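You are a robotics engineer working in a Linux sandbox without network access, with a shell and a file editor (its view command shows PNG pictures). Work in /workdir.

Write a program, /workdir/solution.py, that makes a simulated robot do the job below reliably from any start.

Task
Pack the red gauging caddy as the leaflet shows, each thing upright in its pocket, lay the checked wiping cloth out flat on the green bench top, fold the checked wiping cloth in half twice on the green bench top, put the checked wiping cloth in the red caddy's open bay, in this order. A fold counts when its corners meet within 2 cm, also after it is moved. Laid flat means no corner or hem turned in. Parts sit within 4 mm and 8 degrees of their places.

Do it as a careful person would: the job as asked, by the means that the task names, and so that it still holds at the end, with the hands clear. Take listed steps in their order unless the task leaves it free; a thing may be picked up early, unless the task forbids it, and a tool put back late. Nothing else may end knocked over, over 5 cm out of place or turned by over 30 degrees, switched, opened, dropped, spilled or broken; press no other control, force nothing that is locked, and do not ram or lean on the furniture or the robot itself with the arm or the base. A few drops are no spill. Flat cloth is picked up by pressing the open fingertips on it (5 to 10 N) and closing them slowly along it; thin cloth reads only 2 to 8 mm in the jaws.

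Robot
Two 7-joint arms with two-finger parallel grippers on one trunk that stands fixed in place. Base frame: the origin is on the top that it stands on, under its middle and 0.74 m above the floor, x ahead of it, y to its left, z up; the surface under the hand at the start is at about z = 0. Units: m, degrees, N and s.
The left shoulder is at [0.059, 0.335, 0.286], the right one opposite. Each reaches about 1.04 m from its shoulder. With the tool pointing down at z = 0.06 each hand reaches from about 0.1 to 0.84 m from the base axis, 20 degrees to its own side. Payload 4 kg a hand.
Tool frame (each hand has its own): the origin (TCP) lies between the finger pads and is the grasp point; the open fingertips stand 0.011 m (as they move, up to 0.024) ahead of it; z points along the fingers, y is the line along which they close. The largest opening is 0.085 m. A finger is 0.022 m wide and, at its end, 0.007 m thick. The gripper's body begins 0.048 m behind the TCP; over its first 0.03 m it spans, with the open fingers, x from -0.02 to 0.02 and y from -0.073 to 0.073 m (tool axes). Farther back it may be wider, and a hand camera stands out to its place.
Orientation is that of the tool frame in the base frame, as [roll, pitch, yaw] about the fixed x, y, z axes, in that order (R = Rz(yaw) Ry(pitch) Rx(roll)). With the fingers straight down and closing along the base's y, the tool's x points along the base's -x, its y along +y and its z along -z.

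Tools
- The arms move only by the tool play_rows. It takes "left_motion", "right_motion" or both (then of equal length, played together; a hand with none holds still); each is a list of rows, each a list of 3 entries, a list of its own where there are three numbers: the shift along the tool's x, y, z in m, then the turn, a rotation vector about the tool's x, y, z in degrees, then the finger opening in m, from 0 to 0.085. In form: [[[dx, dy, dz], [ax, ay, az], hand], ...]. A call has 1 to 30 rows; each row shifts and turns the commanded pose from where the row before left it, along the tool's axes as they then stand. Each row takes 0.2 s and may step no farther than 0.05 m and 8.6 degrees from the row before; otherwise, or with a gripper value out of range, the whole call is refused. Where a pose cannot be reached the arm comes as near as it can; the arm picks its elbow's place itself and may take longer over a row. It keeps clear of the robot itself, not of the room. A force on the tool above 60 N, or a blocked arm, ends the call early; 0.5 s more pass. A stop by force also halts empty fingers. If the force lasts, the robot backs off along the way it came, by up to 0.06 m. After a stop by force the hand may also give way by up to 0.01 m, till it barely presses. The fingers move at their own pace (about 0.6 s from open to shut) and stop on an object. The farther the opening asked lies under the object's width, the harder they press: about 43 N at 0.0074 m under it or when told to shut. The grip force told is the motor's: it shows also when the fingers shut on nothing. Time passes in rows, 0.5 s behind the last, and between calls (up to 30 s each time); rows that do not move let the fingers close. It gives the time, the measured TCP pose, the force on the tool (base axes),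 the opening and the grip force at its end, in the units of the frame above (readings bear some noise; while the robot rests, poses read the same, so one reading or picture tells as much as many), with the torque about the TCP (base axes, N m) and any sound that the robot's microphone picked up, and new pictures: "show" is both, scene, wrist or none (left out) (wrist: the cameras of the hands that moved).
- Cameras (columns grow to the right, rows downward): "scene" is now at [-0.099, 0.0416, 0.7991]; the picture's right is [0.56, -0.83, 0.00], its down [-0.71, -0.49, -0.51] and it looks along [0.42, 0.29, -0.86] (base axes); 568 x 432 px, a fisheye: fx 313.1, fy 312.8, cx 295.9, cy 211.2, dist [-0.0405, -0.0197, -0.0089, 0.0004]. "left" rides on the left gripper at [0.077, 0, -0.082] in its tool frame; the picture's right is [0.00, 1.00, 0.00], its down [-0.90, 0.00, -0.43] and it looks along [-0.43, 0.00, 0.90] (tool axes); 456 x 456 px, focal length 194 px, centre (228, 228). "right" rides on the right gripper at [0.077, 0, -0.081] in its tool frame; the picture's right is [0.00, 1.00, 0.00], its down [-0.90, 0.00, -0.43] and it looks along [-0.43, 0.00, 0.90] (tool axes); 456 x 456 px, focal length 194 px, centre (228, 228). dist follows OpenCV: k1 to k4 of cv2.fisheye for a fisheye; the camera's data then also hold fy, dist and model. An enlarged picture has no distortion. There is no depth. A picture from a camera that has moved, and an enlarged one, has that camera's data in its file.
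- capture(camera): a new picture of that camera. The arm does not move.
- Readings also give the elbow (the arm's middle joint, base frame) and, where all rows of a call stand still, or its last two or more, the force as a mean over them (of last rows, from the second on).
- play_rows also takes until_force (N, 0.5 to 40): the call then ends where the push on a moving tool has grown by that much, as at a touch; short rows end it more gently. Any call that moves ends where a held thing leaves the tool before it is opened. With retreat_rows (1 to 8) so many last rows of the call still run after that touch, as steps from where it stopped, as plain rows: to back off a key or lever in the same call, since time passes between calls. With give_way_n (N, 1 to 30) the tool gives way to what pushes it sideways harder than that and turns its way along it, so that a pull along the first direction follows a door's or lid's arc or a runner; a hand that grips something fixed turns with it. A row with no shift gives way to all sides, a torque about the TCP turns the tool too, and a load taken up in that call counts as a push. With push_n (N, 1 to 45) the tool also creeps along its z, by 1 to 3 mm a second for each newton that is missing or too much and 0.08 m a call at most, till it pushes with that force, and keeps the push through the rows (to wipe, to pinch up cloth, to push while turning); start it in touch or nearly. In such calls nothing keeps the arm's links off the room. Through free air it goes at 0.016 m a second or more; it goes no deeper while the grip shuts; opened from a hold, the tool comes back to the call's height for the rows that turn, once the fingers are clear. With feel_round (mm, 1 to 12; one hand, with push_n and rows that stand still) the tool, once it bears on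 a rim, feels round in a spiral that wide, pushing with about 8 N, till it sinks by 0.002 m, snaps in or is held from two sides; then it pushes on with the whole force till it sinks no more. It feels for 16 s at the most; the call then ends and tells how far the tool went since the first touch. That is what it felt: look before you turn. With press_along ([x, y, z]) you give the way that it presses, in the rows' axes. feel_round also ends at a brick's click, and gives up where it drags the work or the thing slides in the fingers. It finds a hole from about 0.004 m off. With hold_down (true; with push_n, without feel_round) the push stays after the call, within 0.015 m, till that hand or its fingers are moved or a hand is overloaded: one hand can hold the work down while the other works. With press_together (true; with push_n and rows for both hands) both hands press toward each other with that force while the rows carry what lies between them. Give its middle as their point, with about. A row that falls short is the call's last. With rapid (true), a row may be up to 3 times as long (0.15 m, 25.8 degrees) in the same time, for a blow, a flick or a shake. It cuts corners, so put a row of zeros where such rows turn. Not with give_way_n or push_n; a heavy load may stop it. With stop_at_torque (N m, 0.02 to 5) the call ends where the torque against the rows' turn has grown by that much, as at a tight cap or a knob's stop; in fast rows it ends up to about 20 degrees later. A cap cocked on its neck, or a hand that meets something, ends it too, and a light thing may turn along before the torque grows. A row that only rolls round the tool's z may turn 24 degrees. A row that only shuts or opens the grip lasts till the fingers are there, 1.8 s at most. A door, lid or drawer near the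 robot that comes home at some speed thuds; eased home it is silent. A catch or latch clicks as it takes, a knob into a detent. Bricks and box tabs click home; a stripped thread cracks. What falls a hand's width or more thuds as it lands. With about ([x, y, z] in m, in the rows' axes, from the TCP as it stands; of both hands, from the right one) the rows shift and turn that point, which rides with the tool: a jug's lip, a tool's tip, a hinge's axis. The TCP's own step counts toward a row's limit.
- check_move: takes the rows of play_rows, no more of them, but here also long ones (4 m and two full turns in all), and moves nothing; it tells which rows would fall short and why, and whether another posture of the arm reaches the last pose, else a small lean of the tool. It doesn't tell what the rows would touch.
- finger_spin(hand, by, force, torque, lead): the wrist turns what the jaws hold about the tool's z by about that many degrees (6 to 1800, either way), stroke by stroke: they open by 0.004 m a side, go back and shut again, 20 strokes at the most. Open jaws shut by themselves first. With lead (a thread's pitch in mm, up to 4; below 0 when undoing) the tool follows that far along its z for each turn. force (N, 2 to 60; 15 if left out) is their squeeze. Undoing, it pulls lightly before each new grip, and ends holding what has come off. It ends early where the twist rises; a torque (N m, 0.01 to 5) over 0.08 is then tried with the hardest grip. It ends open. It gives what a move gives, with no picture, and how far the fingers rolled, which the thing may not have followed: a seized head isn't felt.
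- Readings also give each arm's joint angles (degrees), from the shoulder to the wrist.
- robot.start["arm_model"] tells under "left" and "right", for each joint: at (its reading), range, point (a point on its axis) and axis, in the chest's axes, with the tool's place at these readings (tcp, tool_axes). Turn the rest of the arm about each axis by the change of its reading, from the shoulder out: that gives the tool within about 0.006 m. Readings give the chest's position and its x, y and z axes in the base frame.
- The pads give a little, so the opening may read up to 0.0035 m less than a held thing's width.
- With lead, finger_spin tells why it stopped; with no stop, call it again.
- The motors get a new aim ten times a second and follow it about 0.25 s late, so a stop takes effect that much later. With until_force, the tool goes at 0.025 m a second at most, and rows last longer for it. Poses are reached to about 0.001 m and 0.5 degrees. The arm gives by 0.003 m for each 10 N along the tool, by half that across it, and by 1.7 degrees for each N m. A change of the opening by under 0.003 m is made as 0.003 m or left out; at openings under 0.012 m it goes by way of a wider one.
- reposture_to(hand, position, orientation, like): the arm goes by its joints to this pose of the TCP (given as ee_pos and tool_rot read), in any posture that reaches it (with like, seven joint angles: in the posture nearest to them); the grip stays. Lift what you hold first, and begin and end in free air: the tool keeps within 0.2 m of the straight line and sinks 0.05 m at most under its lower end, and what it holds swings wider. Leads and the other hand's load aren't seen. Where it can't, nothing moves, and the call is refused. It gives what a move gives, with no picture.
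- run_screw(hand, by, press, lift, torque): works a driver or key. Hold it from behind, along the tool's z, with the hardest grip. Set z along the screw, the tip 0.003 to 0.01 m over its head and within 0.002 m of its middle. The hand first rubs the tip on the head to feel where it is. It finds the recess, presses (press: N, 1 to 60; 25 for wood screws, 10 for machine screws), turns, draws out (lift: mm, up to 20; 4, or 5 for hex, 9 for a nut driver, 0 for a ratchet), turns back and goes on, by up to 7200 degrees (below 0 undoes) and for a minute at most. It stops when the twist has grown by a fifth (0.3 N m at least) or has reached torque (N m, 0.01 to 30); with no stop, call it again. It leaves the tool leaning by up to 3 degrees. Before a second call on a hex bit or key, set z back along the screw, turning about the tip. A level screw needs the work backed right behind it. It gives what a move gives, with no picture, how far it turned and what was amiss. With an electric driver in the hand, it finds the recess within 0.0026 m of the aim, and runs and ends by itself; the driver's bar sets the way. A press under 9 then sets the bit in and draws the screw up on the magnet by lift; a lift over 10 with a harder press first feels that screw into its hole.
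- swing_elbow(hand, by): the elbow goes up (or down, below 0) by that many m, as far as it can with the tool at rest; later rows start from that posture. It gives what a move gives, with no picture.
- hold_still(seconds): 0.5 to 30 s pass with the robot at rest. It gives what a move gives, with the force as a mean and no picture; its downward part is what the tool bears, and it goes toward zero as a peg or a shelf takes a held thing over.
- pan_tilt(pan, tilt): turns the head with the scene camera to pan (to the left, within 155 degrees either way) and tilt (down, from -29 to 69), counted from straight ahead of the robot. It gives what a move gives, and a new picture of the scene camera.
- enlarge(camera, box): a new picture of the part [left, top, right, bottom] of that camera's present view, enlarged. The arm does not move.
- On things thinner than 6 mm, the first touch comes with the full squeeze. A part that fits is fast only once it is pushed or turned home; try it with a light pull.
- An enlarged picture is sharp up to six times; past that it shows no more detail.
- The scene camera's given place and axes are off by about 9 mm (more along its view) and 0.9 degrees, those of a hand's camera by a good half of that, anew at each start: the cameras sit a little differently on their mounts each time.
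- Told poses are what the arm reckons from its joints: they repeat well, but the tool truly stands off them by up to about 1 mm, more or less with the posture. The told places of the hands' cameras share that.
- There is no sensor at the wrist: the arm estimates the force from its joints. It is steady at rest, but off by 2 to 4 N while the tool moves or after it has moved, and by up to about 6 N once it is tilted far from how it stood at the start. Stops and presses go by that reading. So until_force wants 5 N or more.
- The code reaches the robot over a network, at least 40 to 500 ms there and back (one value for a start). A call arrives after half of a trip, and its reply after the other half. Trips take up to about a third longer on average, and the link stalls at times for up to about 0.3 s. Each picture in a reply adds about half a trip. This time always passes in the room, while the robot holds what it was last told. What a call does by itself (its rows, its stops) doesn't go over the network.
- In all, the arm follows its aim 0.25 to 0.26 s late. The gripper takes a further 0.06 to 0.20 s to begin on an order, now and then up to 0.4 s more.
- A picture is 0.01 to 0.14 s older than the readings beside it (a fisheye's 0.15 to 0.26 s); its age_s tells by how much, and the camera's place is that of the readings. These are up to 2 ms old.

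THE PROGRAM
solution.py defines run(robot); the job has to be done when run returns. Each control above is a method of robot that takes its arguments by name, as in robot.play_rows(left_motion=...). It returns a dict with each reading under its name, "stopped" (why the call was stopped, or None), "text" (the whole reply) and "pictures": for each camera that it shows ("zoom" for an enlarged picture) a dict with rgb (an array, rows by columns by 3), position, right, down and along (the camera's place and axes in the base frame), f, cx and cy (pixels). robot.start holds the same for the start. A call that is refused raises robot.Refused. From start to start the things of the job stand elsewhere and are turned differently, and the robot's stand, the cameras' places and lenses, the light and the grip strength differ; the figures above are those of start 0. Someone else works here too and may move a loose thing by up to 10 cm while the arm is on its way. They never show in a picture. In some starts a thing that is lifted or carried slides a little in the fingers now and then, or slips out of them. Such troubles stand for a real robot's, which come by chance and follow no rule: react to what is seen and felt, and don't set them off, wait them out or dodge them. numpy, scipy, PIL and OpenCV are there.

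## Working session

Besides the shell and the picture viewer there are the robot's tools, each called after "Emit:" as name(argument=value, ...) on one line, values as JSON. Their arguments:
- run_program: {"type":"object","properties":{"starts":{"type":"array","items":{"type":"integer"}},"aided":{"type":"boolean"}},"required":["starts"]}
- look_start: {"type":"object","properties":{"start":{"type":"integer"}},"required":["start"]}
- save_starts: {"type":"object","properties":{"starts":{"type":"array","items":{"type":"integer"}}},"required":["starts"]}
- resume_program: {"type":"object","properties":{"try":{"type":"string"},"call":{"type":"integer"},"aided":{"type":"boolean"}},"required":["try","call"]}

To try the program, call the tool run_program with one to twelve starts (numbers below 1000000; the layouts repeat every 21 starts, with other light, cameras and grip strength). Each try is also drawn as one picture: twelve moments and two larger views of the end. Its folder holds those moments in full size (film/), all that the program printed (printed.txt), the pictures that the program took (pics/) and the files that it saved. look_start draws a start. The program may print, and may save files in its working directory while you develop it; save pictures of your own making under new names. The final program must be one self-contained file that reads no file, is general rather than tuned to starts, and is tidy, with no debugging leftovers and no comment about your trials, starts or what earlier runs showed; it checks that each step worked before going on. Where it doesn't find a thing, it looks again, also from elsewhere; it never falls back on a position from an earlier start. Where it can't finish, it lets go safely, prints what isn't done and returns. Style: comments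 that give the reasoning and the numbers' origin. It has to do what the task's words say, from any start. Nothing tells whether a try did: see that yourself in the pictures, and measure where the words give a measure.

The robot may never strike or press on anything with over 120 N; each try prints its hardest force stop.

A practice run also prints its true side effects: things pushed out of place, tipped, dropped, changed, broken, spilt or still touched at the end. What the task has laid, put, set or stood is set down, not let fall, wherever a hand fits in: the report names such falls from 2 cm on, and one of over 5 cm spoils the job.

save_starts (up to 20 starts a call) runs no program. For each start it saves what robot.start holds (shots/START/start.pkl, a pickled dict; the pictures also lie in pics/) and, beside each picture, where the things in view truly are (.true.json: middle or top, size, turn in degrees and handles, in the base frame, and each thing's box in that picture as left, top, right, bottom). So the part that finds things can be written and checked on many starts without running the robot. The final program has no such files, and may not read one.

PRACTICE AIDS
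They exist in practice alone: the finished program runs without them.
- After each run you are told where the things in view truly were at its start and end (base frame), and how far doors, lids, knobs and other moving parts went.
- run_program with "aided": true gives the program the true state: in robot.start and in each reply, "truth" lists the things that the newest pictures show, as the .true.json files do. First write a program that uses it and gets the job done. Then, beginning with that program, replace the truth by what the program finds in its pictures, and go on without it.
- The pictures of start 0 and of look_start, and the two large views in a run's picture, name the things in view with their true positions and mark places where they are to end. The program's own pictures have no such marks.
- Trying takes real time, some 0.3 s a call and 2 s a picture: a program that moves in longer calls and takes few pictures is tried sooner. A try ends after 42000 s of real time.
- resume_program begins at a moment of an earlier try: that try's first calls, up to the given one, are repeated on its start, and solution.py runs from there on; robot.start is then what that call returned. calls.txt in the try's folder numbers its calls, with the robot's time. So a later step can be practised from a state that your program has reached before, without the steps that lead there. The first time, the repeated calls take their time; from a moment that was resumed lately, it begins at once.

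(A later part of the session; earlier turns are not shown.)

```bash
cd /workdir; sed -n 400,800p src/p3.py
```

```text
    """How a thing is taken and put in. The tool leans the same way at both ends,
    about its closing line, so the pads stay upright and so does the thing."""
    hand: str
    tip: float      # height of the fingertips over the thing's foot
    width: float
    slack: float    # room on each side of the thing on the way down
    tilt: float
    taking: float = 0.0
    putting: float = 0.0
    merit: float = 0.0
    shift: float = 0.0  # of the jaws along a fallen thing

    @property
    def opening(self):
        return self.width + 2 * self.slack

    def resembles(self, other):
        return ((self.hand, self.tilt, self.shift) == (other.hand, other.tilt, other.shift)
                and abs(wrap(self.taking - other.taking)) < 40)

    def pose(self, foot, heading):
        """The thing's axis crosses the pads' middle line 0.01 from their tips."""
        rot = attitude(heading, towards(heading) * self.tilt)
        height = self.tip - 0.01 * rot[2, 2] + 0.011 * abs(rot[2, 0])
        return foot + UP * height + rot[:, 2] * (0.01 - fingertip(self.width)), rot

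    def on(self, thing):
        """The pose in which the thing is taken."""
        return self.pose(thing.place.world([self.shift, 0, 0]), self.taking)

    def approach(self, thing, heading):
        """The TCP's places for the last look, just over the thing, and at the grip."""
        point, rot = self.pose(thing.place.world([self.shift, 0, 0]), heading)
        over = point + UP * (thing.kind.height + 0.01 - self.tip)
        back = (max(0.125, thing.kind.height + 0.045) - self.tip) / rot[2, 2]
        return [point + rot[:, 2] * back, over, point], rot

    def loaded_balls(self, thing):
        """The hand's balls with those of the thing that it holds."""
        point, rot = self.on(thing)
        load = (thing.place.world(thing.kind.body) - point) @ rot
        return np.vstack([hand_balls(self.width), np.column_stack([load, np.zeros(len(load))])])


class Packer(Worker):
    """Puts the things into their pockets, in the leaflet's order."""

    def seat(self, step):
        """Where the foot of that step's thing belongs."""
        return self.room.caddy.world(flat(POCKETS[step][1]) + UP * POCKET_FLOOR)

    def rate(self, grip, headings, stations, balls, **options):
        """The clearance at each heading, or -1 where the arm cannot follow."""
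        ways = [stations(heading) for heading in headings]
        rots = np.array([rot for _, rot in ways])
        gaps = np.min([self.room.clearance(points, rots, balls, **options)
                       for points in zip(*[points for points, _ in ways])], 0)
        fine = [all(in_reach(grip.hand, point, rot) and 30 < wrist_turn(grip.hand, point, heading) < 330
                    for point in points) for (points, rot), heading in zip(ways, headings)]
        return np.where(fine, gaps, -1.0)

    def taking_gaps(self, thing, grip, headings):
        return self.rate(grip, headings, lambda heading: grip.approach(thing, heading),
                         hand_balls(grip.opening), but=thing, low=thing.kind.fallen)

    def grips(self, thing, step):
        """The ways to move a thing to its pocket. Clearance counts up to 0.012;
        beyond that an upright hand, a free arm and short moves decide."""
        kind, seat, found = thing.kind, self.seat(step), []
        for hand, (rank, (tip, width)), tilt in itertools.product(HANDS, enumerate(kind.grips), TILTS):
            grip = Grip(hand, tip, width, 0.004, tilt)
            takes = puts = np.arange(0.0, 360.0, 15.0)
            if not kind.round:
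                square = np.array([90, 270] if width < SLOT_LENGTH / 2 else [0, 180])
                takes, puts = thing.place.yaw + square, self.room.caddy.yaw + square

            def lowering(heading):
                point, rot = grip.pose(seat, heading)
                return [point + UP * CARRY_HEIGHT, point], rot

            # The fingertips end just over the block by design, so it is left out.
            put = self.rate(grip, puts, lowering, hand_balls(grip.opening), but=thing, caddy=False)
            turns = [np.array([wrist_turn(hand, at, heading) for heading in headings])
                     for at, headings in ((thing.place.at, takes), (seat, puts))]
            cost = (0.002 * rank + 0.0001 * abs(tilt) + 0.002 * self.is_parked(hand) + 0.1 * crowding(hand, thing.place.at)
                    + 0.00001 * (abs(turns[0][:, None] - turns[1][None]) + abs(turns[0][:, None] - 180)))
            for slack in (0.007, 0.004) if put.max() > 0 else ():
                gaps = np.minimum(self.taking_gaps(thing, Grip(hand, tip, width, slack, tilt), takes)[:, None], put)
                merit = np.where(gaps > 0.001, np.minimum(gaps, 0.012) + slack / 2 - cost, -1)
                for _ in range(2):
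                    i, j = np.unravel_index(merit.argmax(), merit.shape)
                    if merit[i, j] > -1:
                        found.append(Grip(hand, tip, width, slack, tilt, takes[i], puts[j], merit[i, j]))
                    merit[abs(wrap(takes - takes[i])) < 50] = -1
        return found

    def carrying(self, thing, grip, start, goal):
        """The way from a pose to where the held thing hangs over its goal."""
        over = (goal[0] + UP * CARRY_HEIGHT, goal[1])
        return self.room.route(grip.hand, start, over, grip.loaded_balls(thing), but=thing)

    def arm_agrees(self, thing, grip, goal):
        """Whether the robot confirms the whole move, with 0.012 to spare toward its trunk."""
        rig = self.rig
        points, rot = grip.approach(thing, grip.taking)
        lifted = points[-1] + UP * CARRY_HEIGHT
        way = self.room.route(grip.hand, rig.pose(grip.hand), (points[0], rot), hand_balls(OPEN))[::2]
        way += [(point, rot, None) for point in points + [lifted + unit(flat(POLE_AXIS - lifted)) * 0.012]]
        way += self.carrying(thing, grip, (lifted, rot), goal)[::2]
        return rig.can_follow(grip.hand, way + [(*goal, None)])

    def make_room_for(self, hand):
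        self.park(OTHER[hand])
        if self.rig.is_twisted(hand):
            self.park(hand)

    def plan(self, step, failed):
        """The thing and the best grip for a step, unlike those that have failed."""
        options = [(thing, grip) for thing in self.room.things
                   if thing.kind is POCKETS[step][0] and not thing.packed for grip in self.grips(thing, step)]
        options.sort(key=lambda option: -option[1].merit)
        refused = list(failed)
        for hand in dict.fromkeys(grip.hand for _, grip in options):
            self.make_room_for(hand)
            for thing, grip in options:
                if grip.hand == hand and not any(map(grip.resembles, refused)):
                    if self.arm_agrees(thing, grip, grip.pose(self.seat(step), grip.putting)):
                        return thing, grip
                    refused.append(grip)
        return None, None

    def confirm(self, thing, grip):
        """Look down from the hand: update the things around, and measure this one."""
        rig = self.rig
        wide = rig.look(grip.hand)
        view = TopView(wide, thing.place.at, 0.22, 0.001)
        self.observe(view, 0.8)
        if thing in self.room.things:
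            close = rig.look_closely(grip.hand, wide, thing.place.world(rings((0.04, 0), (0.03, thing.kind.height))))
            middle = view.points(view.cells(thing.place.at + UP * thing.kind.height * 0.7))
            for place, share in self.spot(TopView(close, middle, 0.11, 0.0004), thing.kind):
                if share > 0.68 and length(place.at - thing.place.at) < 0.02:
                    thing.place = place
                    if not thing.kind.round:
                        grip.taking += wrap(4 * (place.yaw - grip.taking)) / 4
                    return True
        return False

    def holds(self, grip):
        """The pads give by up to 0.0035; empty jaws would close by the whole squeeze."""
        return -0.005 < self.rig.width(grip.hand) - grip.width < 0.005

    def take(self, thing, grip):
        rig, hand = self.rig, grip.hand
        (_, over, point), rot = grip.approach(thing, grip.taking)
        rig.move(hand, [(over + UP * 0.01, rot, grip.opening), (over, rot, None), (over, rot, None)])
        rig.move(hand, [(point, rot, None)], step=0.02, until_force=6.0)
        if rig.is_at(hand, point, 0.004):
            rig.jaws(hand, [grip.width + 0.003, grip.width - SQUEEZE, grip.width - SQUEEZE])
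            if self.holds(grip):
                rig.move(hand, [(point + UP * 0.03, rot, None), (point + UP * CARRY_HEIGHT, rot, None)], step=0.025)
                return True
            rig.jaws(hand, [grip.opening] * 3)
        rig.rise(hand, over[2] + 0.03)
        return False

    def carry(self, thing, grip, goal):
        """Bring the held thing over its goal. A slide in the fingers may stop the
        move as a slip does; the jaws' width tells which it was."""
        rig, hand = self.rig, grip.hand
        for _ in range(3):
            if not self.holds(grip):
                return False
            way = self.carrying(thing, grip, rig.pose(hand), goal)
            if not rig.move(hand, way, step=0.04):
                return self.holds(grip) and rig.is_at(hand, way[-1][0], 0.01)
        return False

    def see_caddy(self, hand, span):
        """Measure the caddy's place anew from where the hand is; False if it is not there."""
        rig, room = self.rig, self.room
        around = room.caddy.world(BLOCK_MIDDLE + patch((-0.1, 0.1), (-0.08, 0.08), 0, 2))
        filled = sum(thing.packed for thing in room.things)
        caddy, agreeing = locate_caddy(rig.look_closely(hand, rig.look(hand), around), room.caddy, filled, span)
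        # One picture is good to about 0.0015, so a smaller shift is no news.
        if agreeing > 0.25 and length(caddy.world(BLOCK_MIDDLE) - room.caddy.world(BLOCK_MIDDLE)) > 0.002:
            room.move_caddy(caddy)
        return agreeing > 0.25

    def find_again(self, doubtful=None):
        """After a mishap: the caddy and every loose thing, afresh."""
        room = self.room
        for hand in HANDS:
            self.park(hand)
        room.things = [thing for thing in room.things if thing is not doubtful]
        caddy = find_caddy(TopView(self.rig.look("scene"), room.caddy.at, 0.4, 0.0025))
        if caddy and length(caddy.world(BLOCK_MIDDLE) - room.caddy.world(BLOCK_MIDDLE)) > 0.015:
            room.move_caddy(caddy)
            self.travel("left", *self.viewpoint("left", caddy.world(BLOCK_MIDDLE), 0.27), OPEN)
            self.see_caddy("left", 0.03)
        self.survey()

    def put_in(self, grip, step):
        """Lower the thing until it bears. The pockets have under 0.0005 of play, so
        where it lands on the rim the hand feels for the hole."""
        rig, hand = self.rig, grip.hand
        point, rot = grip.pose(self.seat(step), grip.putting)
        depth = BLOCK_TOP - POCKET_FLOOR

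        def is_in():
            return rig.pose(hand)[0][2] - point[2] < depth / 2

        rig.move(hand, [(point + UP * (depth + 0.02), rot, None)], step=0.025)
        rig.move(hand, [(point - UP * 0.005, rot, None)], step=0.02, until_force=6.0)
        for spiral in (4, 8):
            if not is_in() and self.holds(grip):
                rig.jaws(hand, [rig.asked[hand]] * 3, push_n=12, feel_round=spiral,
                         press_along=(rot.T @ -UP).tolist())
        return is_in()

    def let_go(self, grip, kind):
        rig, hand = self.rig, grip.hand
        rig.jaws(hand, [grip.width + 0.008] * 3)
        point, rot = rig.pose(hand)
        clear = point + UP * (kind.height - grip.tip + 0.015)
        rig.move(hand, [(clear, rot, None), (clear + UP * 0.05, rot, OPEN)], step=0.025)

    def set_down(self, thing, grip, goal):
        """Set a thing that is still held down at a pose, or as near as the arm gets,
        and free the hand. A first touch in mid-air is the force reading's drift."""
        rig, hand, level = self.rig, grip.hand, goal[0][2]
        if self.holds(grip):
            rig.rise(hand, level + CARRY_HEIGHT)
            self.carry(thing, grip, goal)
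        for _ in range(2):
            point = rig.pose(hand)[0]
            if self.holds(grip) and point[2] > level + 0.005:
                rig.move(hand, [(flat(point) + UP * (level - 0.005), None, None)], step=0.02, until_force=6.0)
        self.let_go(grip, thing.kind.upright)

    def is_seated(self, hand, step):
        """Whether the step's thing shows at its pocket's place, sunk to the floor."""
        rig, kind, seat = self.rig, POCKETS[step][0], self.seat(step)
        close = rig.look_closely(hand, rig.look(hand), seat + rings((0.04, 0.03), (0.03, kind.height)))
        return any(share > 0.55 and length(place.at - seat) < 0.008 for place, share
                   in sightings(TopView(close, seat, 0.13, 0.0005, BLOCK_TOP), kind, POCKET_FLOOR, BLOCK_TOP))

    def move_thing(self, thing, grip, step, insist):
        """From over the measured thing to its pocket. False where it must be tried anew."""
        if not self.take(thing, grip):
            return False
        if not (self.carry(thing, grip, grip.pose(self.seat(step), grip.putting))
                and (self.see_caddy(grip.hand, 0.015) or insist) and self.put_in(grip, step)):
            self.set_down(thing, grip, grip.on(thing))
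            return False
        self.let_go(grip, thing.kind)
        thing.place, thing.packed = Place(self.seat(step), self.room.caddy.yaw), True
        for turn in (180, 100, 260):
            if self.is_seated(grip.hand, step):
                return True
            self.travel(grip.hand, *self.viewpoint(grip.hand, thing.place.at, 0.3, turn), OPEN)
        # The hand has felt it go in, so it counts as packed unless it turns up elsewhere.
        self.find_again(thing)
        lost = thing.kind in self.missing()
        self.room.things += [thing] * lost
        return lost

    def pickups(self, thing):
        """The grips on a fallen thing that have room, best first, each with whether a
        quarter turn of the hand then stands it up. For that the hand must lean
        toward the thing's top; the others serve to lay it where there is room."""
        (tip, across), size, found = thing.kind.grips[0], thing.kind.upright.height, []
        holds = [(turn, across, shift * size) for turn in (0, 180) for shift in (0, -0.25, 0.2)]
        if size < OPEN - 0.016:
            holds += [(turn, size, -0.05 * size) for turn in (90, 270)]
        for hand, (turn, width, shift), tilt in itertools.product(HANDS, holds, TILTS + (52, -52)):
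            rights = shift == 0 and tilt * towards(turn)[0] > 0
            for slack in (0.008, 0.004):
                grip = Grip(hand, tip, width, slack, tilt, thing.place.yaw + turn, shift=shift)
                gap = self.taking_gaps(thing, grip, [grip.taking])[0]
                if gap > 0.001:
                    grip.merit = (min(gap, 0.012) + slack / 2 - 0.1 * crowding(hand, thing.place.at)
                                  + (0.015 if rights else -0.0001 * abs(tilt) - 0.1 * abs(shift)))
                    found.append((grip, rights))
                    break
        return sorted(found, key=lambda option: -option[0].merit)

    def free_spots(self, near):
        """Places on the bare bench top with their merit: room all round, and a short way."""
        for hand in HANDS:
            self.park(hand)
        view = TopView(self.rig.look("scene"), near, 0.5, 0.004)
        room_round = ndimage.distance_transform_edt(view.closed(view.bench(), 0.008))[::10, ::10] * view.cell
        spots = [(spot, min(free, 0.09) - 0.1 * length(spot - near))
                 for spot, free in zip(view.grid[::10, ::10].reshape(-1, 3), room_round.ravel())
                 if free > 0.04 and min(length(flat(spot - base)) for base in (POLE_AXIS, *SHOULDER.values())) > 0.17]
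        return sorted(spots, key=lambda spot: -spot[1])[:60]

    def landings(self, thing, grip, rights, spots):
        """Up to three poses, each with its spot, that leave a fallen thing standing,
        or lying so that it can be stood up next."""
        kind, hand, found = thing.kind, grip.hand, []
        start = grip.on(thing)
        point, rot = thing.place.local(start[0]), yawed(-thing.place.yaw) @ start[1]
        if rights:
            point, rot = (point - kind.foot) @ kind.turn, kind.turn.T @ rot
        for (spot, merit), yaw in itertools.product(spots, range(0, 360, 30)):
            at, turned = spot + yawed(yaw) @ point, yawed(yaw) @ rot
            twist = abs(wrist_turn(hand, at, heading_and_lean(turned)[0]) - 180)
            if twist < (100 if rights else 140) and all(in_reach(hand, at + UP * up, turned) for up in (0, CARRY_HEIGHT)):
                found.append((merit - 0.0002 * twist - 0.5 * crowding(hand, at), (at, turned), Place(spot, yaw)))
        balls, following = grip.loaded_balls(thing), Grip(hand, *kind.grips[0], 0.008, -15)

        def has_room(goal, place):
            if self.room.clearance([goal[0]], goal[1][None], np.vstack([balls, hand_balls(OPEN)]), low=True, but=thing) < 0.008:
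                return False
            if not rights and self.taking_gaps(Thing(kind, place), following, [place.yaw + 180]) < 0.008:
                return False
            points, rots, _ = zip(*self.carrying(thing, grip, (start[0] + UP * CARRY_HEIGHT, start[1]), goal))
            return self.room.clearance(points, np.array(rots), balls, but=thing).min() > 0.002

        found.sort(key=lambda landing: -landing[0])
        return itertools.islice(((goal, place.at) for _, goal, place in found[:120:2] if has_room(goal, place)), 3)

    def stand_up(self, thing, failed):
        """Stand a fallen thing on a free spot, or lay it there if that is all that the
        room round it allows. False where it was not found there afterwards."""
        spots = self.free_spots(thing.place.at)
        options = ((grip, goal, spot, rights) for grip, rights in self.pickups(thing)[:30]
                   if not any(map(grip.resembles, failed)) for goal, spot in self.landings(thing, grip, rights, spots))
        grip, goal, spot, rights = next((option for option in options if self.arm_agrees(thing, *option[:2])), [None] * 4)
        if grip is None:
            raise GiveUp("the fallen %s cannot be reached" % thing.kind.name)
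        (lookout, _, _), rot = grip.approach(thing, grip.taking)
        taken = self.travel(grip.hand, lookout, rot, OPEN) and self.take(thing, grip)
        if taken:
            self.set_down(thing, grip, goal)
            if rights and thing.kind.upright is THERMOMETER:
                self.thermometer_spot = spot
        else:
            failed.append(grip)
        self.park(grip.hand)
        self.room.things.remove(thing)
        return taken and self.examine(thing.kind.upright, spot)

    def pack_step(self, step):
        kind, failed, failed_fallen, mishaps = POCKETS[step][0], [], [], 0
        for _ in range(12):
            thing, grip = self.plan(step, failed)
            if thing is None:
                failed = []
                fallen = [thing for thing in self.room.things if thing.kind in FALLEN[kind]]
                if not (fallen and self.stand_up(fallen[0], failed_fallen)):
                    self.find_again()
                continue
            (lookout, _, _), rot = grip.approach(thing, grip.taking)
            self.travel(grip.hand, lookout, rot, OPEN)
            planned = thing.place.at
            if not self.confirm(thing, grip):
                # If it has been moved but is still in view, it is known anew by now.
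                if thing in self.room.things:
                    failed.append(grip)
                    self.find_again(thing)
            elif length(thing.place.at - planned) < 0.015:
                if (self.taking_gaps(thing, grip, [grip.taking])[0] < 0.001
                        or not self.arm_agrees(thing, grip, grip.pose(self.seat(step), grip.putting))):
                    failed.append(grip)
                elif self.move_thing(thing, grip, step, insist=mishaps > 0):
                    return
                else:
                    mishaps += 1
                    failed += [grip] * (mishaps > 1)
                    self.find_again(thing)
        raise GiveUp("the %s is not in its pocket" % kind.name)

    def pack(self):
        self.survey(first=True)
        for step in range(len(POCKETS)):
            self.pack_step(step)
```

```bash
cd /workdir; cat src/p4.py src/p5.py
```

```text
# ---------------------------------------------------------------- seeing the cloth

# The cloth is a square with eight checks to a side. Of two opposite hems one runs
# along the outer edge of a blue stripe, whose middle lies STRIPE from it.
SIDE, CHECK, STRIPE = 0.316, 0.0395, 0.0065
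CORNERS = np.array([[1, 1, 0], [-1, 1, 0], [-1, -1, 0], [1, -1, 0]])
# Its outline when flat, folded once and folded twice.
SHEET, STRIP, PACKET = (SIDE, SIDE), (SIDE, 0.163), (0.163, 0.163)


def mirrored(vectors, along):
    """Level vectors mirrored about a direction."""
    normal = left_of(along)
    return vectors - 2 * np.multiply.outer(vectors @ normal, normal)


def match_checks(view, guess, points, sides, face=1):
    """Where a part of the cloth lies, by its checks, and how well they agree (up to 1).
    The points count from a corner or a hem's middle; face is -1 for the back."""
    wave = np.cos(2 * np.pi * (points[:, :2] + sides * STRIPE) / CHECK).sum(1)

    def score(place):
        warm = view.read(view.warm, place.world(points * [1, face, 1]))
        return -np.corrcoef(wave, warm)[0, 1] if warm.std() > 0 else 0.0

    # A wider search could lock on to the next check.
    shifts = np.arange(-0.012, 0.013, 0.006)
    starts = [guess.moved(change) for change in itertools.product(shifts, shifts, (-6, 0, 6))]
    return climb(score, max(starts, key=score), 0.003, 0.0003)


@dataclass
class Flap:
    """A corner that is turned in: where its tip lies and where it belongs, and at
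    both places the directions of its longer and its shorter hem."""
    tip: np.ndarray
    hems: np.ndarray
    home: np.ndarray
    home_hems: np.ndarray

    @property
    def reach(self):
        return length(self.home - self.tip)


class ClothView(TopView):
    """A view of the cloth from above. Its outline is traced only where it borders
    on the bench top: the floor and the leaflet are too like it in colour."""

    def __init__(self, picture, centre, room, half=0.3, cell=0.001):
        super().__init__(picture, centre, half, cell, height=0.003)
        self.bench_top = room.bench
        box = block(CADDY_SIZE) + 0.003 * np.sign(block(CADDY_SIZE))
        hidden = self.silhouette(room.caddy.world(box)) | self.grown(self.silhouette(room.leaflet.world(LEAFLET)), 0.02)
        # Where an over-exposed picture clips the bench's green, its red is still under the cloth's.
        red, green, _ = np.moveaxis(cv2.GaussianBlur(self.rgb, (0, 0), 1.0), -1, 0)
        lit = self.seen & (self.warm < 0.15) & (self.light > -1.3)
        self.top = lit & np.where(green > 249, red < 247, self.green > 0.065)
        plain = lit & ~self.top & ~hidden
        plain &= self.grid @ room.bench.v < room.bench.edge - 0.003
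        self.blue = -self.warm
        self.mask = np.zeros_like(plain)
        # The cloth is the patch with stripes, which make its blueness vary.
        for blob in self.blobs(self.opened(self.closed(plain, 0.003), 0.008), 0.004):
            inside = cv2.fillPoly(np.zeros(plain.shape, np.uint8), [blob.astype(np.int32)], 1) > 0
            if self.blue[inside].std() > 0.04:
                self.mask = ndimage.binary_fill_holes(self.closed(plain & self.grown(inside, 0.008), 0.014))
                break
        self.area = self.mask.sum() * cell ** 2
        self.outline = flat(self.grid[self.mask & self.grown(self.top, 2 * cell)])
        self.middle = flat(self.grid[self.mask].mean(0)) if self.area else None

    def bench_edge(self):
        """Where the green ends toward the free edge, in this view, or None."""
        bench, steps = self.bench_top, np.arange(-0.03, 0.03, self.cell)
        middle = self.grid.mean((0, 1)) @ bench.u
        lines = np.array([bench.at(middle + u, bench.edge) + np.outer(steps, bench.v)
                          for u in np.arange(-0.2, 0.2, 0.005)])
        green = self.read(self.top, lines)
        clean = (self.read(self.seen, lines).min(1) > 0.5) & (green[:, :8].min(1) > 0.5) & (green[:, -8:].max(1) < 0.5)
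        return bench.edge + steps[0] + np.median(green[clean].sum(1) - 0.5) * self.cell if clean.sum() > 10 else None

    def beyond(self, place, size):
        """How far each point of the outline lies outside a rectangle."""
        return (abs(place.local(self.outline))[:, :2] - np.array(size) / 2).max(1)

    def rectangle(self, size, yaws):
        """The rectangle that holds the whole outline and has most of it on its sides."""
        def score(place):
            out = self.beyond(place, size)
            return np.mean(1 / (1 + (out / 0.003) ** 2) - np.clip(out - 0.003, 0, 0.03) * 100)

        starts = []
        for yaw in yaws:
            local = (self.outline @ yawed(yaw))[:, :2]
            ends = np.array([local.min(0) + np.array(size) / 2, local.max(0) - np.array(size) / 2])
            starts += [Place(yawed(yaw) @ [x, y, 0], yaw) for x in ends[:, 0] for y in ends[:, 1]]
        return climb(score, max(starts, key=score), 0.004, 0.0005)[0]

    def sheet(self):
        """Where the cloth would lie if it were flat. Wrinkles draw it together, so
        the square is centred on it where it nearly spans the square."""
        place = self.rectangle(SHEET, self.bench_top.yaw + np.arange(-25, 65, 3))
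        low, high = np.percentile(place.local(self.outline), (0.3, 99.7), axis=0)
        return Place(place.world(np.where(high - low > SIDE - 0.04, (low + high) / 2, 0)), place.yaw)

    def shortfalls(self, place, size):
        """How far the cloth stays from each corner of a rectangle, less what the
        corner juts over the bench's edge."""
        cloth, corners = flat(self.grid[self.mask]), place.world(CORNERS * [*size, 0] / 2)
        jutting = np.maximum(corners @ self.bench_top.v - self.bench_top.edge + 0.003, 0)
        return np.array([np.linalg.norm(cloth - corner, axis=1).min() for corner in corners]) - jutting

    def fills(self, place, size):
        """Whether the cloth has this rectangle's shape, to within the 0.02 that a fold allows."""
        return self.shortfalls(place, size).max() < 0.022 and np.percentile(self.beyond(place, size), 98) < 0.012

    def blue_sides(self, sheet):
        """For the sheet's x and y, 1 if the hem on the plus side is the blue one, else -1."""
        local, sides = sheet.local(self.outline), []
        depths = 0.002 + np.arange(20) * CHECK / 20
        for axis in np.eye(3)[:2]:
            on_hem = abs(local @ axis) > SIDE / 2 - 0.015
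            inward = -np.outer(np.sign(local[on_hem] @ axis), depths)
            blue = self.read(self.blue, sheet.world(local[on_hem, None] + inward[..., None] * axis))
            sides.append(1 if (blue * np.sin(2 * np.pi * inward / CHECK)).sum() < 0 else -1)
        return np.array(sides)

    def flaps(self, sheet):
        """The corners that are turned in. Each lies mirrored about the crease that
        cuts it off the sheet's square, and its own checks then tell exactly where."""
        sides, found = self.blue_sides(sheet), []
        ends = flat(cv2.approxPolyDP(hull(self.outline[:, :2] * 1000), 6, True)[:, 0]) / 1000
        edges = np.linspace(ends, np.roll(ends, 1, 0), 12)[1:-1]
        for corner in CORNERS[self.shortfalls(sheet, SHEET) > 0.022]:
            home = sheet.world(corner * SIDE / 2)
            crease = edges[:, np.linalg.norm(edges - home, axis=2).min(0).argmin()]
            on, along = crease[0], unit(crease[-1] - crease[0])
            outward = left_of(along) * np.sign((home - on) @ left_of(along))
            tip = Place(on + mirrored(home - on, along) + UP * 0.006, bearing(mirrored(towards(sheet.yaw), along)))
            points = patch((0.004, 0.1), (0.004, 0.1), 0, 24) * -corner
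            points = points[(Place(home, sheet.yaw).world(points) - on) @ outward > 0.015]
            if len(points) > 60:
                better, agreement = match_checks(self, tip, points, sides, -1)
                tip = better if agreement > 0.5 else tip
            hems = np.array(sorted(np.diag(-corner)[:2], key=lambda hem: abs(yawed(sheet.yaw) @ hem @ outward)))
            found.append(Flap(flat(tip.at), (hems * [1, -1, 1]) @ yawed(tip.yaw).T, home, hems @ yawed(sheet.yaw).T))
        return sorted(found, key=lambda flap: -flap.reach)


# ---------------------------------------------------------------- laying the cloth flat

def fingers_at(point, rot, opening=0.0):
    """The TCP that puts the fingertips at a point, their lower edge at its height.
    They are 0.022 wide."""
    return point - rot[:, 2] * fingertip(opening) + UP * 0.011 * abs(rot[2, 0])


def heading_across(point, line, wish=180):
    """The left hand's heading with the jaws closing along a line; of the two,
    the one whose last joint stands nearer to `wish`."""
    return min((bearing(line) - 90, bearing(line) + 90), key=lambda h: abs(wrist_turn("left", point, h) - wish))


ONE_RIDGE = (0.0012, 0.0045)  # what the jaws read on one pinched-up layer


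class Spreader(Worker):
    """Finds the cloth and lays it flat, with the left hand: the right one reaches
    only the cloth's nearest hem."""

    def spot_at(self, beyond, inside, height=0.0):
        """A point that far beyond the caddy and that far inside the bench's free edge."""
        bench = self.room.bench
        return bench.at(self.room.caddy.at @ bench.u + CADDY_SIZE[0] / 2 + beyond, bench.edge - inside, height)

    def look_down(self, centre, turn=0):
        """A view from 0.4 above. The picture's short way lies along the bench, and
        its free part's middle is 0.043 beside the camera's aim."""
        rig, heading = self.rig, self.room.bench.yaw + 195 + turn
        turn = wrist_turn("left", centre, heading)
        self.travel("left", *self.viewpoint("left", centre + towards(heading) * 0.043, 0.4, turn), OPEN)
        return ClothView(rig.look_closely("left", rig.look("left"), centre + rings((0.24, 0))), centre, self.room)

    def see_cloth(self, centre):
        """A view with the cloth in its middle. Where it is not near the expected
        place, the hand turns, and then searches the bench's free side."""
        places = [centre, centre] + [self.spot_at(beyond, 0.2) for beyond in (0.2, 0.4, -0.45)]
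        for centre, turn in zip(places, (0, -40, 0, 0, 0)):
            view = self.look_down(centre, turn)
            if view.area and length(view.middle - centre) > 0.05:
                view = self.look_down(view.middle)
            if len(view.outline) > 200:
                self.room.bench.note_edge(view.bench_edge())
                return view
        raise GiveUp("the cloth was not found")

    def land(self, hand, point, rot, opening):
        """Set the open fingertips down on the cloth until they bear with 5 N."""
        if not self.travel(hand, fingers_at(flat(point) + UP * 0.05, rot, opening), rot, opening):
            raise GiveUp("the cloth is out of the %s hand's reach" % hand)
        self.rig.move(hand, [(fingers_at(flat(point) + UP * 0.009, rot, opening), rot, None)])
        self.rig.move(hand, [(fingers_at(flat(point) - UP * 0.006, rot, opening), rot, None)], until_force=5.0)

    def pinch(self, hand, point, rot, opening):
        """Press the fingertips on the cloth and shut them slowly; gives what they read."""
        self.land(hand, point, rot, opening)
        self.rig.jaws(hand, [opening, *np.arange(opening, 0.011, -0.009), 0], push_n=6,
                      press_along=(rot.T @ -UP).tolist())
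        return self.rig.width(hand)

    def unpinch(self, hand):
        """Cloth clings to jaws that open by less than 0.035."""
        self.rig.jaws(hand, [0.04] * 3)
        self.rig.move(hand, [(self.rig.pose(hand)[0] + UP * 0.05, None, None)], step=0.015)

    def slide(self, point, line, legs, opening=OPEN):
        """Press both fingertips on the cloth, along a line, and take it through
        legs of a place and a turn. It clings to the pads more than to the bench."""
        heading = heading_across(point, line, 180 - legs[-1][1] / 2)
        self.land("left", point, attitude(heading), opening)
        height = self.rig.pose("left")[0][2]
        self.rig.move("left", [(flat(place) + UP * height, attitude(heading + turn), None) for place, turn in legs],
                      step=0.01, turn=5, push_n=7)
        self.rig.rise("left", height + 0.055)

    def smooth(self, point, outward):
        """One fingertip pins the cloth while the other wipes outward as the jaws open."""
        rig = self.rig
        rot = attitude(heading_across(point, outward, wrist_turn("left", point, heading_and_lean(rig.pose("left")[1])[0])))
        self.land("left", point + outward * 0.006, rot, 0.012)
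        level = rig.pose("left")[0][2] - fingertip(0.012)
        way = [(flat(point) + outward * opening / 2 + UP * (level + fingertip(opening)), rot, opening)
               for opening in np.linspace(0.012, 0.07, 9)[1:]]
        rig.move("left", way + way[-1:], push_n=5)
        rig.rise("left", way[-1][0][2] + 0.04)

    def turn_back(self, flap, attempt):
        """Pinch a large flap up by its tip and lay it back where it belongs. So near
        the tip, with one finger just off its long hem, the layer under it stays."""
        rig = self.rig
        along, across, opening = ((0.012, 0.014, 0.032), (0.012, 0.012, 0.03), (0.014, 0.016, 0.036))[attempt % 3]
        (long, short), (home_long, home_short) = flap.hems, flap.home_hems
        point = flap.tip + long * along + short * across
        turn = wrap(bearing(home_long) - bearing(long))
        heading = heading_across(point, short, 180 - turn / 2)
        self.pinch("left", point, attitude(heading), opening)
        rig.move("left", [(point + UP * 0.06 + unit(flap.home - flap.tip) * 0.012 + long * 0.005, None, None)], step=0.02)
        if not ONE_RIDGE[0] < rig.width("left") < ONE_RIDGE[1]:
            rig.move("left", [(point + UP * 0.03, None, None)], step=0.02)
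            return self.unpinch("left")
        # A low arc, with the long hem a little slack, that ends 0.03 too far across
        # it: a taut or upright hem would stay turned in as a narrow strip.
        goal = flap.home + home_long * (along + 0.006) + home_short * (across + opening / 2 - 0.03)
        way = []
        for share in np.linspace(0.2, 1, 9):
            gone = (1 - np.cos(np.pi * share)) / 2
            height = 0.325 * length(flap.home - point) * abs(np.sin(np.pi * share)) ** 0.8 + 0.002 + 0.006 * gone
            rot = attitude(heading + turn * share)
            way.append((fingers_at(point + (goal - point) * gone + UP * height, rot), rot, None))
        rig.move("left", way, step=0.02)
        self.unpinch("left")
        self.smooth(goal + home_short * 0.04, -home_short)

    def brush_out(self, flap, attempt):
        """Brush a small flap open with the shut fingers, which pass just over the flat
        cloth, from on the flap; or else lower, and from behind its tip."""
        outward = unit(flap.home - flap.tip)
        start, height = flap.tip - outward * 0.015, 0.0055
        if attempt == 0:
            start, height = flap.tip + unit(flap.hems.sum(0)) * 0.02 + outward * max(0, flap.reach / 2 - 0.065), 0.008
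        rot = attitude(heading_across(start, outward))
        begin, end = (fingers_at(point + UP * height, rot) for point in (start, flap.home + outward * 0.012))
        self.travel("left", begin + UP * 0.04, rot, 0.0)
        self.rig.move("left", [(begin, rot, None)])
        self.rig.move("left", [(end, rot, None), (end + UP * 0.04, rot, None)], step=0.015)

    def spread(self):
        """Open the turned-in corners, the largest first, at a spot with room all round."""
        spot, yaw = self.spot_at(0.234, 0.19), self.room.bench.yaw + 22
        centre, pinched, brushed, pointed = spot, 0, 0, None
        for _ in range(12):
            view = self.see_cloth(centre)
            sheet = view.sheet()
            flaps, centre = view.flaps(sheet), sheet.at
            if not flaps:
                break
            large = flaps[0].reach > 0.19
            if length(sheet.at - spot) > (0.02 if large else 0.07) or large and abs(yaw - sheet.yaw) > 6:
                # The fingers press along the diagonal without flaps. The cloth lags in a turn.
                lag = np.clip(0.4 * (yaw - sheet.yaw), -6, 6)
                line = left_of(unit(flaps[0].home - sheet.at))
                self.slide(sheet.at, line, [(spot, (yaw - sheet.yaw + lag) * large)])
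                centre = spot
            elif large:
                self.turn_back(flaps[0], pinched)
                pinched, pointed = pinched + 1, flaps[0].home + flaps[0].home_hems[0] * SIDE
            else:
                self.brush_out(flaps[0], brushed)
                brushed += 1
        else:
            raise GiveUp("the cloth does not lie flat")
        if pointed is not None:
            # The crease has left wrinkles at its pointed end; a short tow draws them out.
            corner = min(sheet.world(CORNERS * SIDE / 2), key=lambda corner: length(corner - pointed))
            outward = unit(corner - sheet.at)
            self.slide(corner - outward * 0.056, left_of(outward), [(corner - outward * 0.031, 0)], 0.04)
            view = self.see_cloth(sheet.at)
        return view
```

```bash
cd /workdir; cat src/p6.py src/p9.py; cat x2.py
```

```text
# ---------------------------------------------------------------- folding and stowing

# The first fold: the pinches' way as pairs of how far they are across the bench
# and how high. The cloth hangs free from 0.155 on.
HANGING = ((-0.01, 0.04), (-0.06, 0.11), (-0.11, 0.155), (-0.135, 0.155))
# Laying it down, with a third figure for how far the hands have rolled over with it.
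LAYING = ((-0.135, 0.143), (-0.085, 0.133), (-0.04, 0.11, 0.4), (0, 0.07, 0.8), (0.028, 0.033, 1), (0.04, 0.016, 1))
LEAVING = ((0.052, 0.036, 0.8), (0.04, 0.05))
# The pinched ridge stays standing; a pass of the open fingers lays it over.
BRUSHING = ((0.028, 0.009), (0.08, 0.009), (0.08, 0.06))
ROLL = {"left": 35, "right": 18}
HEM_INSET = {"left": 0.0125, "right": 0.0145}
MID_SHIFT = {"left": -0.002, "right": -0.002}
# Lifting a gripped edge off the bench: its way inward, its height, and the tool's
# pitch. The tool stands up early, so that the edge's free ends drape backward.
PAGE_RISE = ((0.005, 0.016, 45), (0.02, 0.03, 85), (0.045, 0.045, 115), (0.08, 0.072, 122), (0.108, 0.1, 120))
HANG_RISE = ((0.002, 0.018, 45), (0.01, 0.038, 80), (0.028, 0.06, 90), (0.055, 0.087, 90), (0.09, 0.112, 90),
             (0.115, 0.16, 90), (0.1, 0.22, 90))
# Into the bay: how far the fingertips are toward its outer wall from its middle, and how high.
STOWING = ((0.174, 0.22), (0.164, 0.185), (0.104, 0.165), (0.044, 0.125), (-0.008, 0.07), (-0.052, 0.016))
PAGE_GRIP, PAGE_TWIST, STOW_GRIP = 0.05, 15, 0.018


class Folder(Spreader):
    """Folds the flat cloth twice and lays it in the bay."""

    def place_sheet(self, view):
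        """Slide the flat cloth until the right hand reaches the middle of its near hem.
        The fingers lead by 0.07: a flat cloth that is turned on the spot rucks up."""
        bench, goal = self.room.bench, self.spot_at(0.073, 0.216)
        for _ in range(5):
            sheet = view.sheet()
            if not view.fills(sheet, SHEET):
                raise GiveUp("the cloth does not lie flat")
            turn = np.clip(sheet.yaw - bench.yaw, 3, 20) + bench.yaw - sheet.yaw
            shift = goal + towards(sheet.yaw + turn) * SIDE / 2 - sheet.at
            if abs(shift @ bench.u) < 0.008 and abs(shift @ bench.v) < 0.014 and abs(turn) < 5:
                return view, sheet
            lead = unit(shift) * 0.07
            self.slide(sheet.at + lead, left_of(lead), [(sheet.at + shift + yawed(turn) @ lead, 1.6 * turn)])
            view = self.see_cloth(sheet.at + shift)
        raise GiveUp("the cloth could not be slid within reach of both hands")

    def pinch_hem(self, hand, sheet, sides, rot):
        """Pinch up the middle of the far hem (left hand) or the near one (right), and
        give that place, or None. The hand's camera finds it by the checks, to 0.001."""
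        rig, end = self.rig, 1 if hand == "left" else -1
        middle = Place(sheet.world([end * SIDE / 2, 0, 0.002]), sheet.yaw)
        checks = patch((-0.004 * end, -0.055 * end), (-CHECK, CHECK), 0, 20)
        for _ in range(2):
            self.travel(hand, fingers_at(middle.at, rot) - rot[:, 2] * 0.12, rot, OPEN)
            view = TopView(rig.look_closely(hand, rig.look(hand), middle.world(checks * 1.3)), middle.at, 0.1, 0.0005)
            better, agreement = match_checks(view, middle, checks, sides)
            middle = better if agreement > 0.5 else middle
            point = flat(middle.world([-end * HEM_INSET[hand], MID_SHIFT[hand], 0]))
            if 0.0017 < self.pinch(hand, point, rot, 0.038) < 0.006:
                return point
            self.undo_pinch(hand)
        return None

    def undo_pinch(self, hand):
        """Opening while they press, the fingertips draw the ridge flat again."""
        rot = self.rig.pose(hand)[1]
        self.rig.jaws(hand, np.arange(0.012, 0.05, 0.009), push_n=6, press_along=(rot.T @ -UP).tolist())
        self.rig.move(hand, [(self.rig.pose(hand)[0] + UP * 0.05, None, None)], step=0.015)

    def hem_attitudes(self, yaw, lean):
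        """Both hands lean toward the robot, to reach; their cameras are on the far side."""
        return [attitude(yaw + 180, -towards(yaw) * angle) for angle in (18, lean)]

    def pinch_hems(self, view):
        """Both hands' pinches: their places, and how far the right hand leans."""
        for _ in range(3):
            view, sheet = self.place_sheet(view)
            near = sheet.world([0.016 - SIDE / 2, 0, 0])
            lean = next((angle for angle in range(38, 48) for rot in self.hem_attitudes(sheet.yaw, angle)[1:]
                         if in_reach("right", fingers_at(near, rot), rot)), 48)
            left_rot, right_rot = self.hem_attitudes(sheet.yaw, lean)
            sides = view.blue_sides(sheet)
            far = self.pinch_hem("left", sheet, sides, left_rot)
            if far is not None:
                near = self.pinch_hem("right", sheet, sides, right_rot)
                if near is not None:
                    return far, near, lean
                self.undo_pinch("left")
                self.park("right")
            view = self.see_cloth(sheet.at)
        raise GiveUp("the cloth could not be pinched for its first fold")

    def fold_once(self, view):
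        """Pinch the middles of two opposite hems, lift until the halves hang side by
        side, and lay them down sideways. They then match by their own weight."""
        rig, bench = self.rig, self.room.bench
        far, near, lean = self.pinch_hems(view)
        span, yaw = length(far - near) - 0.002, bearing(far - near)
        spot, spot_yaw = self.spot_at(0.085, 0.225), bench.yaw + 10

        def go(stations, step, opening, shares=itertools.repeat(1)):
            ways = {hand: [] for hand in HANDS}
            for (across, height, *rolled), share in zip(stations, shares):
                point = near + (spot - near) * share + towards(spot_yaw + 90) * across + UP * height
                heading = yaw + (spot_yaw - yaw) * share
                rots = self.hem_attitudes(heading, lean + (44 - lean) * share + 3 * sum(rolled))
                for hand, rot, out in zip(HANDS, rots, (span, 0)):
                    rot = tilted(towards(heading + 90) * ROLL[hand] * sum(rolled)) @ rot
                    ways[hand].append((fingers_at(point + towards(heading) * out, rot), rot, opening))
            rig.play(rig.rows(ways, step, 8))

        go(HANGING, 0.02, 0.0, shares=(0, 0.5, 1, 1))
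        go(LAYING, 0.012, 0.0)
        go(LAYING[-1:] * 4, 0.02, 0.04)
        go(LEAVING, 0.015, 0.04)
        go(BRUSHING, 0.012, 0.04)
        self.park("right")
        return self.see_cloth(Place(spot, spot_yaw).world([0.14, -0.035, 0])), spot_yaw

    def slide_to_edge(self, view, size, yaw, goal):
        """Slide and turn the folded cloth, which lies at about that yaw, to a place
        at the bench's edge. It turns while it is still 0.05 inside."""
        bench = self.room.bench
        for _ in range(5):
            place = view.rectangle(size, yaw + np.arange(-15, 16, 3))
            if not view.fills(place, size):
                raise GiveUp("the cloth's fold is not neat")
            turn, shift = wrap(goal.yaw - place.yaw), goal.at - place.at
            # Every slide shifts the layers a little, so the limits are wide.
            if abs(turn) < 8 and -0.005 < shift @ bench.v < 0.004 and abs(shift @ bench.u) < 0.02:
                return place
            legs = [(goal.at, turn)]
            if abs(turn) > 20:
                # The packet swings on by 2 degrees as it goes over the edge.
                turn -= 2 * (size == PACKET)
                legs = [(goal.at - bench.v * 0.05 + bench.u * 0.025 * (size == STRIP), turn), (goal.at, turn)]
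            self.slide(place.at, towards(place.yaw), legs)
            view, yaw = self.see_cloth(goal.at), goal.yaw
        raise GiveUp("the cloth could not be slid to the bench's edge")

    def on_edge(self, point, inward):
        """Where the fingertips belong on a line across the bench's edge: so far
        outside that the lower finger, 0.022 wide, just misses the bench."""
        bench = self.room.bench
        clear = bench.edge + 0.0005 + 0.011 * abs(inward @ bench.u)
        return point + inward * (clear - point @ bench.v) / (inward @ bench.v)

    def grip_overhang(self, point, inward, pitch, opening):
        """Take all layers by their faces where they jut over the bench's edge, with the
        tool nearly level. Gives the tool's heading, or None if it holds nothing."""
        rig, heading = self.rig, heading_across(point, inward)
        rot = attitude(heading, inward * (pitch - 90))
        grip = fingers_at(point, rot)
        outside = grip - inward * 0.035
        self.travel("left", outside + UP * 0.1, rot, opening)
        rig.move("left", [(outside + UP * height, rot, None) for height in (0.05, 0, -0.004)])
        rig.move("left", [(grip - UP * 0.004, rot, None)], step=0.02)
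        rig.move("left", [(grip - UP * 0.002, rot, 0.04), (grip, rot, 0.02)] + [(grip, rot, 0.0)] * 4)
        if 0.001 < rig.width("left") < 0.015:
            return heading
        rig.move("left", [(grip, rot, opening)] * 3 + [(outside, rot, None), (outside + UP * 0.1, rot, None)], step=0.02)
        return None

    def fold_again(self, view, yaw):
        """Slide the strip's far end over the bench's edge, take it there, and turn it
        like a page until its corners lie on those of the other end."""
        rig, bench = self.rig, self.room.bench
        # 0.025 of overhang stands out stiffly; from 0.03 on it droops. The lower
        # layer juts out 0.007 farther than the upper one.
        goal = Place(self.spot_at(0.179, SIDE / 2 - 0.018), bench.yaw + 90)
        for _ in range(3):
            strip = self.slide_to_edge(view, STRIP, yaw, goal)
            inward, spine = -towards(strip.yaw), towards(strip.yaw + 90)
            lying = strip.world([0.005 - SIDE / 2, 0.004 - STRIP[1] / 2 + PAGE_GRIP, 0])
            start = self.on_edge(lying, inward)
            heading = self.grip_overhang(start + UP * 0.002, inward, 15, 0.06)
            if heading is not None:
                break
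            view, yaw = self.see_cloth(goal.at), goal.yaw
        else:
            raise GiveUp("the cloth could not be gripped for its second fold")
        # The jaws hold what lies beyond their tips, and that much they stop short.
        end = lying - spine * 0.003 - inward * (SIDE - length(start - lying) + 0.002)
        radius = length(end - start) / 2
        arc = [(radius * (1 + np.sin(angle)), 0.92 * radius * np.cos(angle) + 0.004 + 0.014 * np.sin(angle), 120)
               for angle in np.radians(np.arange(0, 91, 15))]
        way = []
        for gone, height, pitch in list(PAGE_RISE) + arc:
            # On the way the edge is twisted, so that its longer free part trails.
            twist = PAGE_TWIST * np.clip(min(gone / 0.03, (2 * radius - gone) / 0.08), 0, 1)
            rot = attitude(heading + twist, inward * (pitch - 90))
            way.append((fingers_at(start + unit(end - start) * gone + UP * height, rot), rot, None))
        rig.move("left", way, step=0.015)
        point, rot = rig.pose("left")
        back = point - rot[:, 2] * 0.045
        rig.move("left", [(point, rot, 0.038)] * 3 + [(back, rot, None), (back + UP * 0.04, rot, None)], step=0.015)
        return self.see_cloth(strip.world([-SIDE / 4, 0, 0])), strip.yaw

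    def stow(self, view, yaw):
        """Take the packet by its four long hems, so that its layers cannot shift, let
        it hang, and draw it in over the bay's outer wall, which keeps it flat."""
        rig, bench, caddy = self.rig, self.room.bench, self.room.caddy
        goal = Place(self.spot_at(0.154, PACKET[0] / 2 - 0.023), bench.yaw + 180)
        for _ in range(3):
            packet = self.slide_to_edge(view, PACKET, yaw, goal)
            inward = towards(packet.yaw + 90)
            start = self.on_edge(packet.world([-STOW_GRIP, 0, 0]), inward)
            heading = self.grip_overhang(start + UP * 0.004, inward, 12, 0.065)
            if heading is not None:
                break
            view, yaw = self.see_cloth(goal.at), goal.yaw
        else:
            raise GiveUp("the folded cloth could not be gripped")
        way = []
        for gone, height, pitch in HANG_RISE:
            rot = attitude(heading, inward * (pitch - 90))
            way.append((fingers_at(start + inward * gone + UP * height, rot), rot, None))
        rig.move("left", way, step=0.015)
        heading += wrap(caddy.yaw + 180 - packet.yaw)
        bay, outward = caddy.world(BAY_MIDDLE), towards(caddy.yaw + 90)
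        tips = [bay + bench.u * STOW_GRIP + outward * out + UP * height for out, height in STOWING]
        rots = [attitude(heading, lean_to_reach("left", tip + UP * fingertip(0))) for tip in tips]
        way = [(fingers_at(tip, rot), rot, None) for tip, rot in zip(tips, rots)]
        rig.move("left", [(way[0][0] + bench.u * 0.11 - outward * 0.03, rots[0], None)] + way[:2], step=0.025)
        rig.move("left", way[2:], step=0.013)
        # As the jaws open the hand gives way, so that the inner finger stays put.
        point, rot = rig.pose("left")
        free = point + UP * 0.003 + outward * 0.016
        rig.move("left", [(point + outward * 0.007, rot, 0.018)] + [(free, rot, 0.036)] * 3
                 + [(free + UP * 0.08, rot, None)], step=0.012)

    def is_stowed(self):
        """Whether cloth covers a packet's worth of the bay's red floor, and none of its rim."""
        rig, caddy = self.rig, self.room.caddy
        bay = caddy.world(BAY_MIDDLE)
        self.travel("left", *self.viewpoint("left", bay, 0.33), OPEN)
        view = TopView(rig.look_closely("left", rig.look("left"), bay + rings((0.15, 0))), bay, 0.2, 0.001, 0.015)
        cloth = view.seen & (view.warm < 0.12) & (view.green > -0.08) & (view.green < 0.065) & (view.light > -0.8)
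        floor = caddy.world(BAY_MIDDLE + patch((-0.095, 0.095), (-0.095, 0.095), 0.015, 40))
        rim = caddy.world(BAY_MIDDLE + np.vstack([patch((-0.1, 0.1), (0.1, 0.1), CADDY_SIZE[2], 20)]
                                                 + [patch((x, x), (-0.08, 0.1), CADDY_SIZE[2], 20) for x in (-0.1, 0.1)]))
        return view.read(cloth, floor).mean() * 0.19 ** 2 / (SIDE / 2) ** 2, view.read(cloth, rim).mean()


# ---------------------------------------------------------------- the job

class Job(Packer, Folder):
    def do(self):
        self.get_bearings()
        self.pack()
        for hand in HANDS:
            self.park(hand)
        view, yaw = self.fold_once(self.spread())
        self.stow(*self.fold_again(view, yaw))
        self.is_stowed()


def run(robot):
    Job(Rig(robot)).do()
def run(robot):
    v = ticket(12, 'x30')
    B, T, G, P, W, L, H = BOTTLE, TAPE, GREEN_TUB, PINK_TUB, WEIGHT, TORCH, THERMOMETER
    drops([{B: 'any', G: 'any'}, {B: 'any', W: 'any'}, {T: 'flat', P: 'any'}, {T: 'side', L: 'any'}, {G: 'any', H: 'any'}, {P: 'any', H: 'any'},
           {W: 'any', L: 'any'}, {H: 'any'}, {T: 'flat', G: 'any'}, {T: 'side', W: 'any'}, {B: 'any', P: 'any'}, {L: 'any', H: 'any'}][v], v)
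    log('VAR', v)
    rig = DEV['rig'] = Rig(Spy(robot)); w = DEV['worker'] = Job(rig)
    try:
        w.get_bearings()
        try: w.pack(); log('PACKED')
        except GiveUp as e: log('GIVEUP', e)
        except Exception: log(traceback.format_exc())
        w.park('right'); w.park('left')
        view, yaw = w.fold_once(w.spread())
        w.stow(*w.fold_again(view, yaw)); w.is_stowed(); w.park('left'); log('DONE')
    except GiveUp as e: log('GIVEUP', e)
    except Exception: log(traceback.format_exc())
    log('real', time.time() - T0)
```

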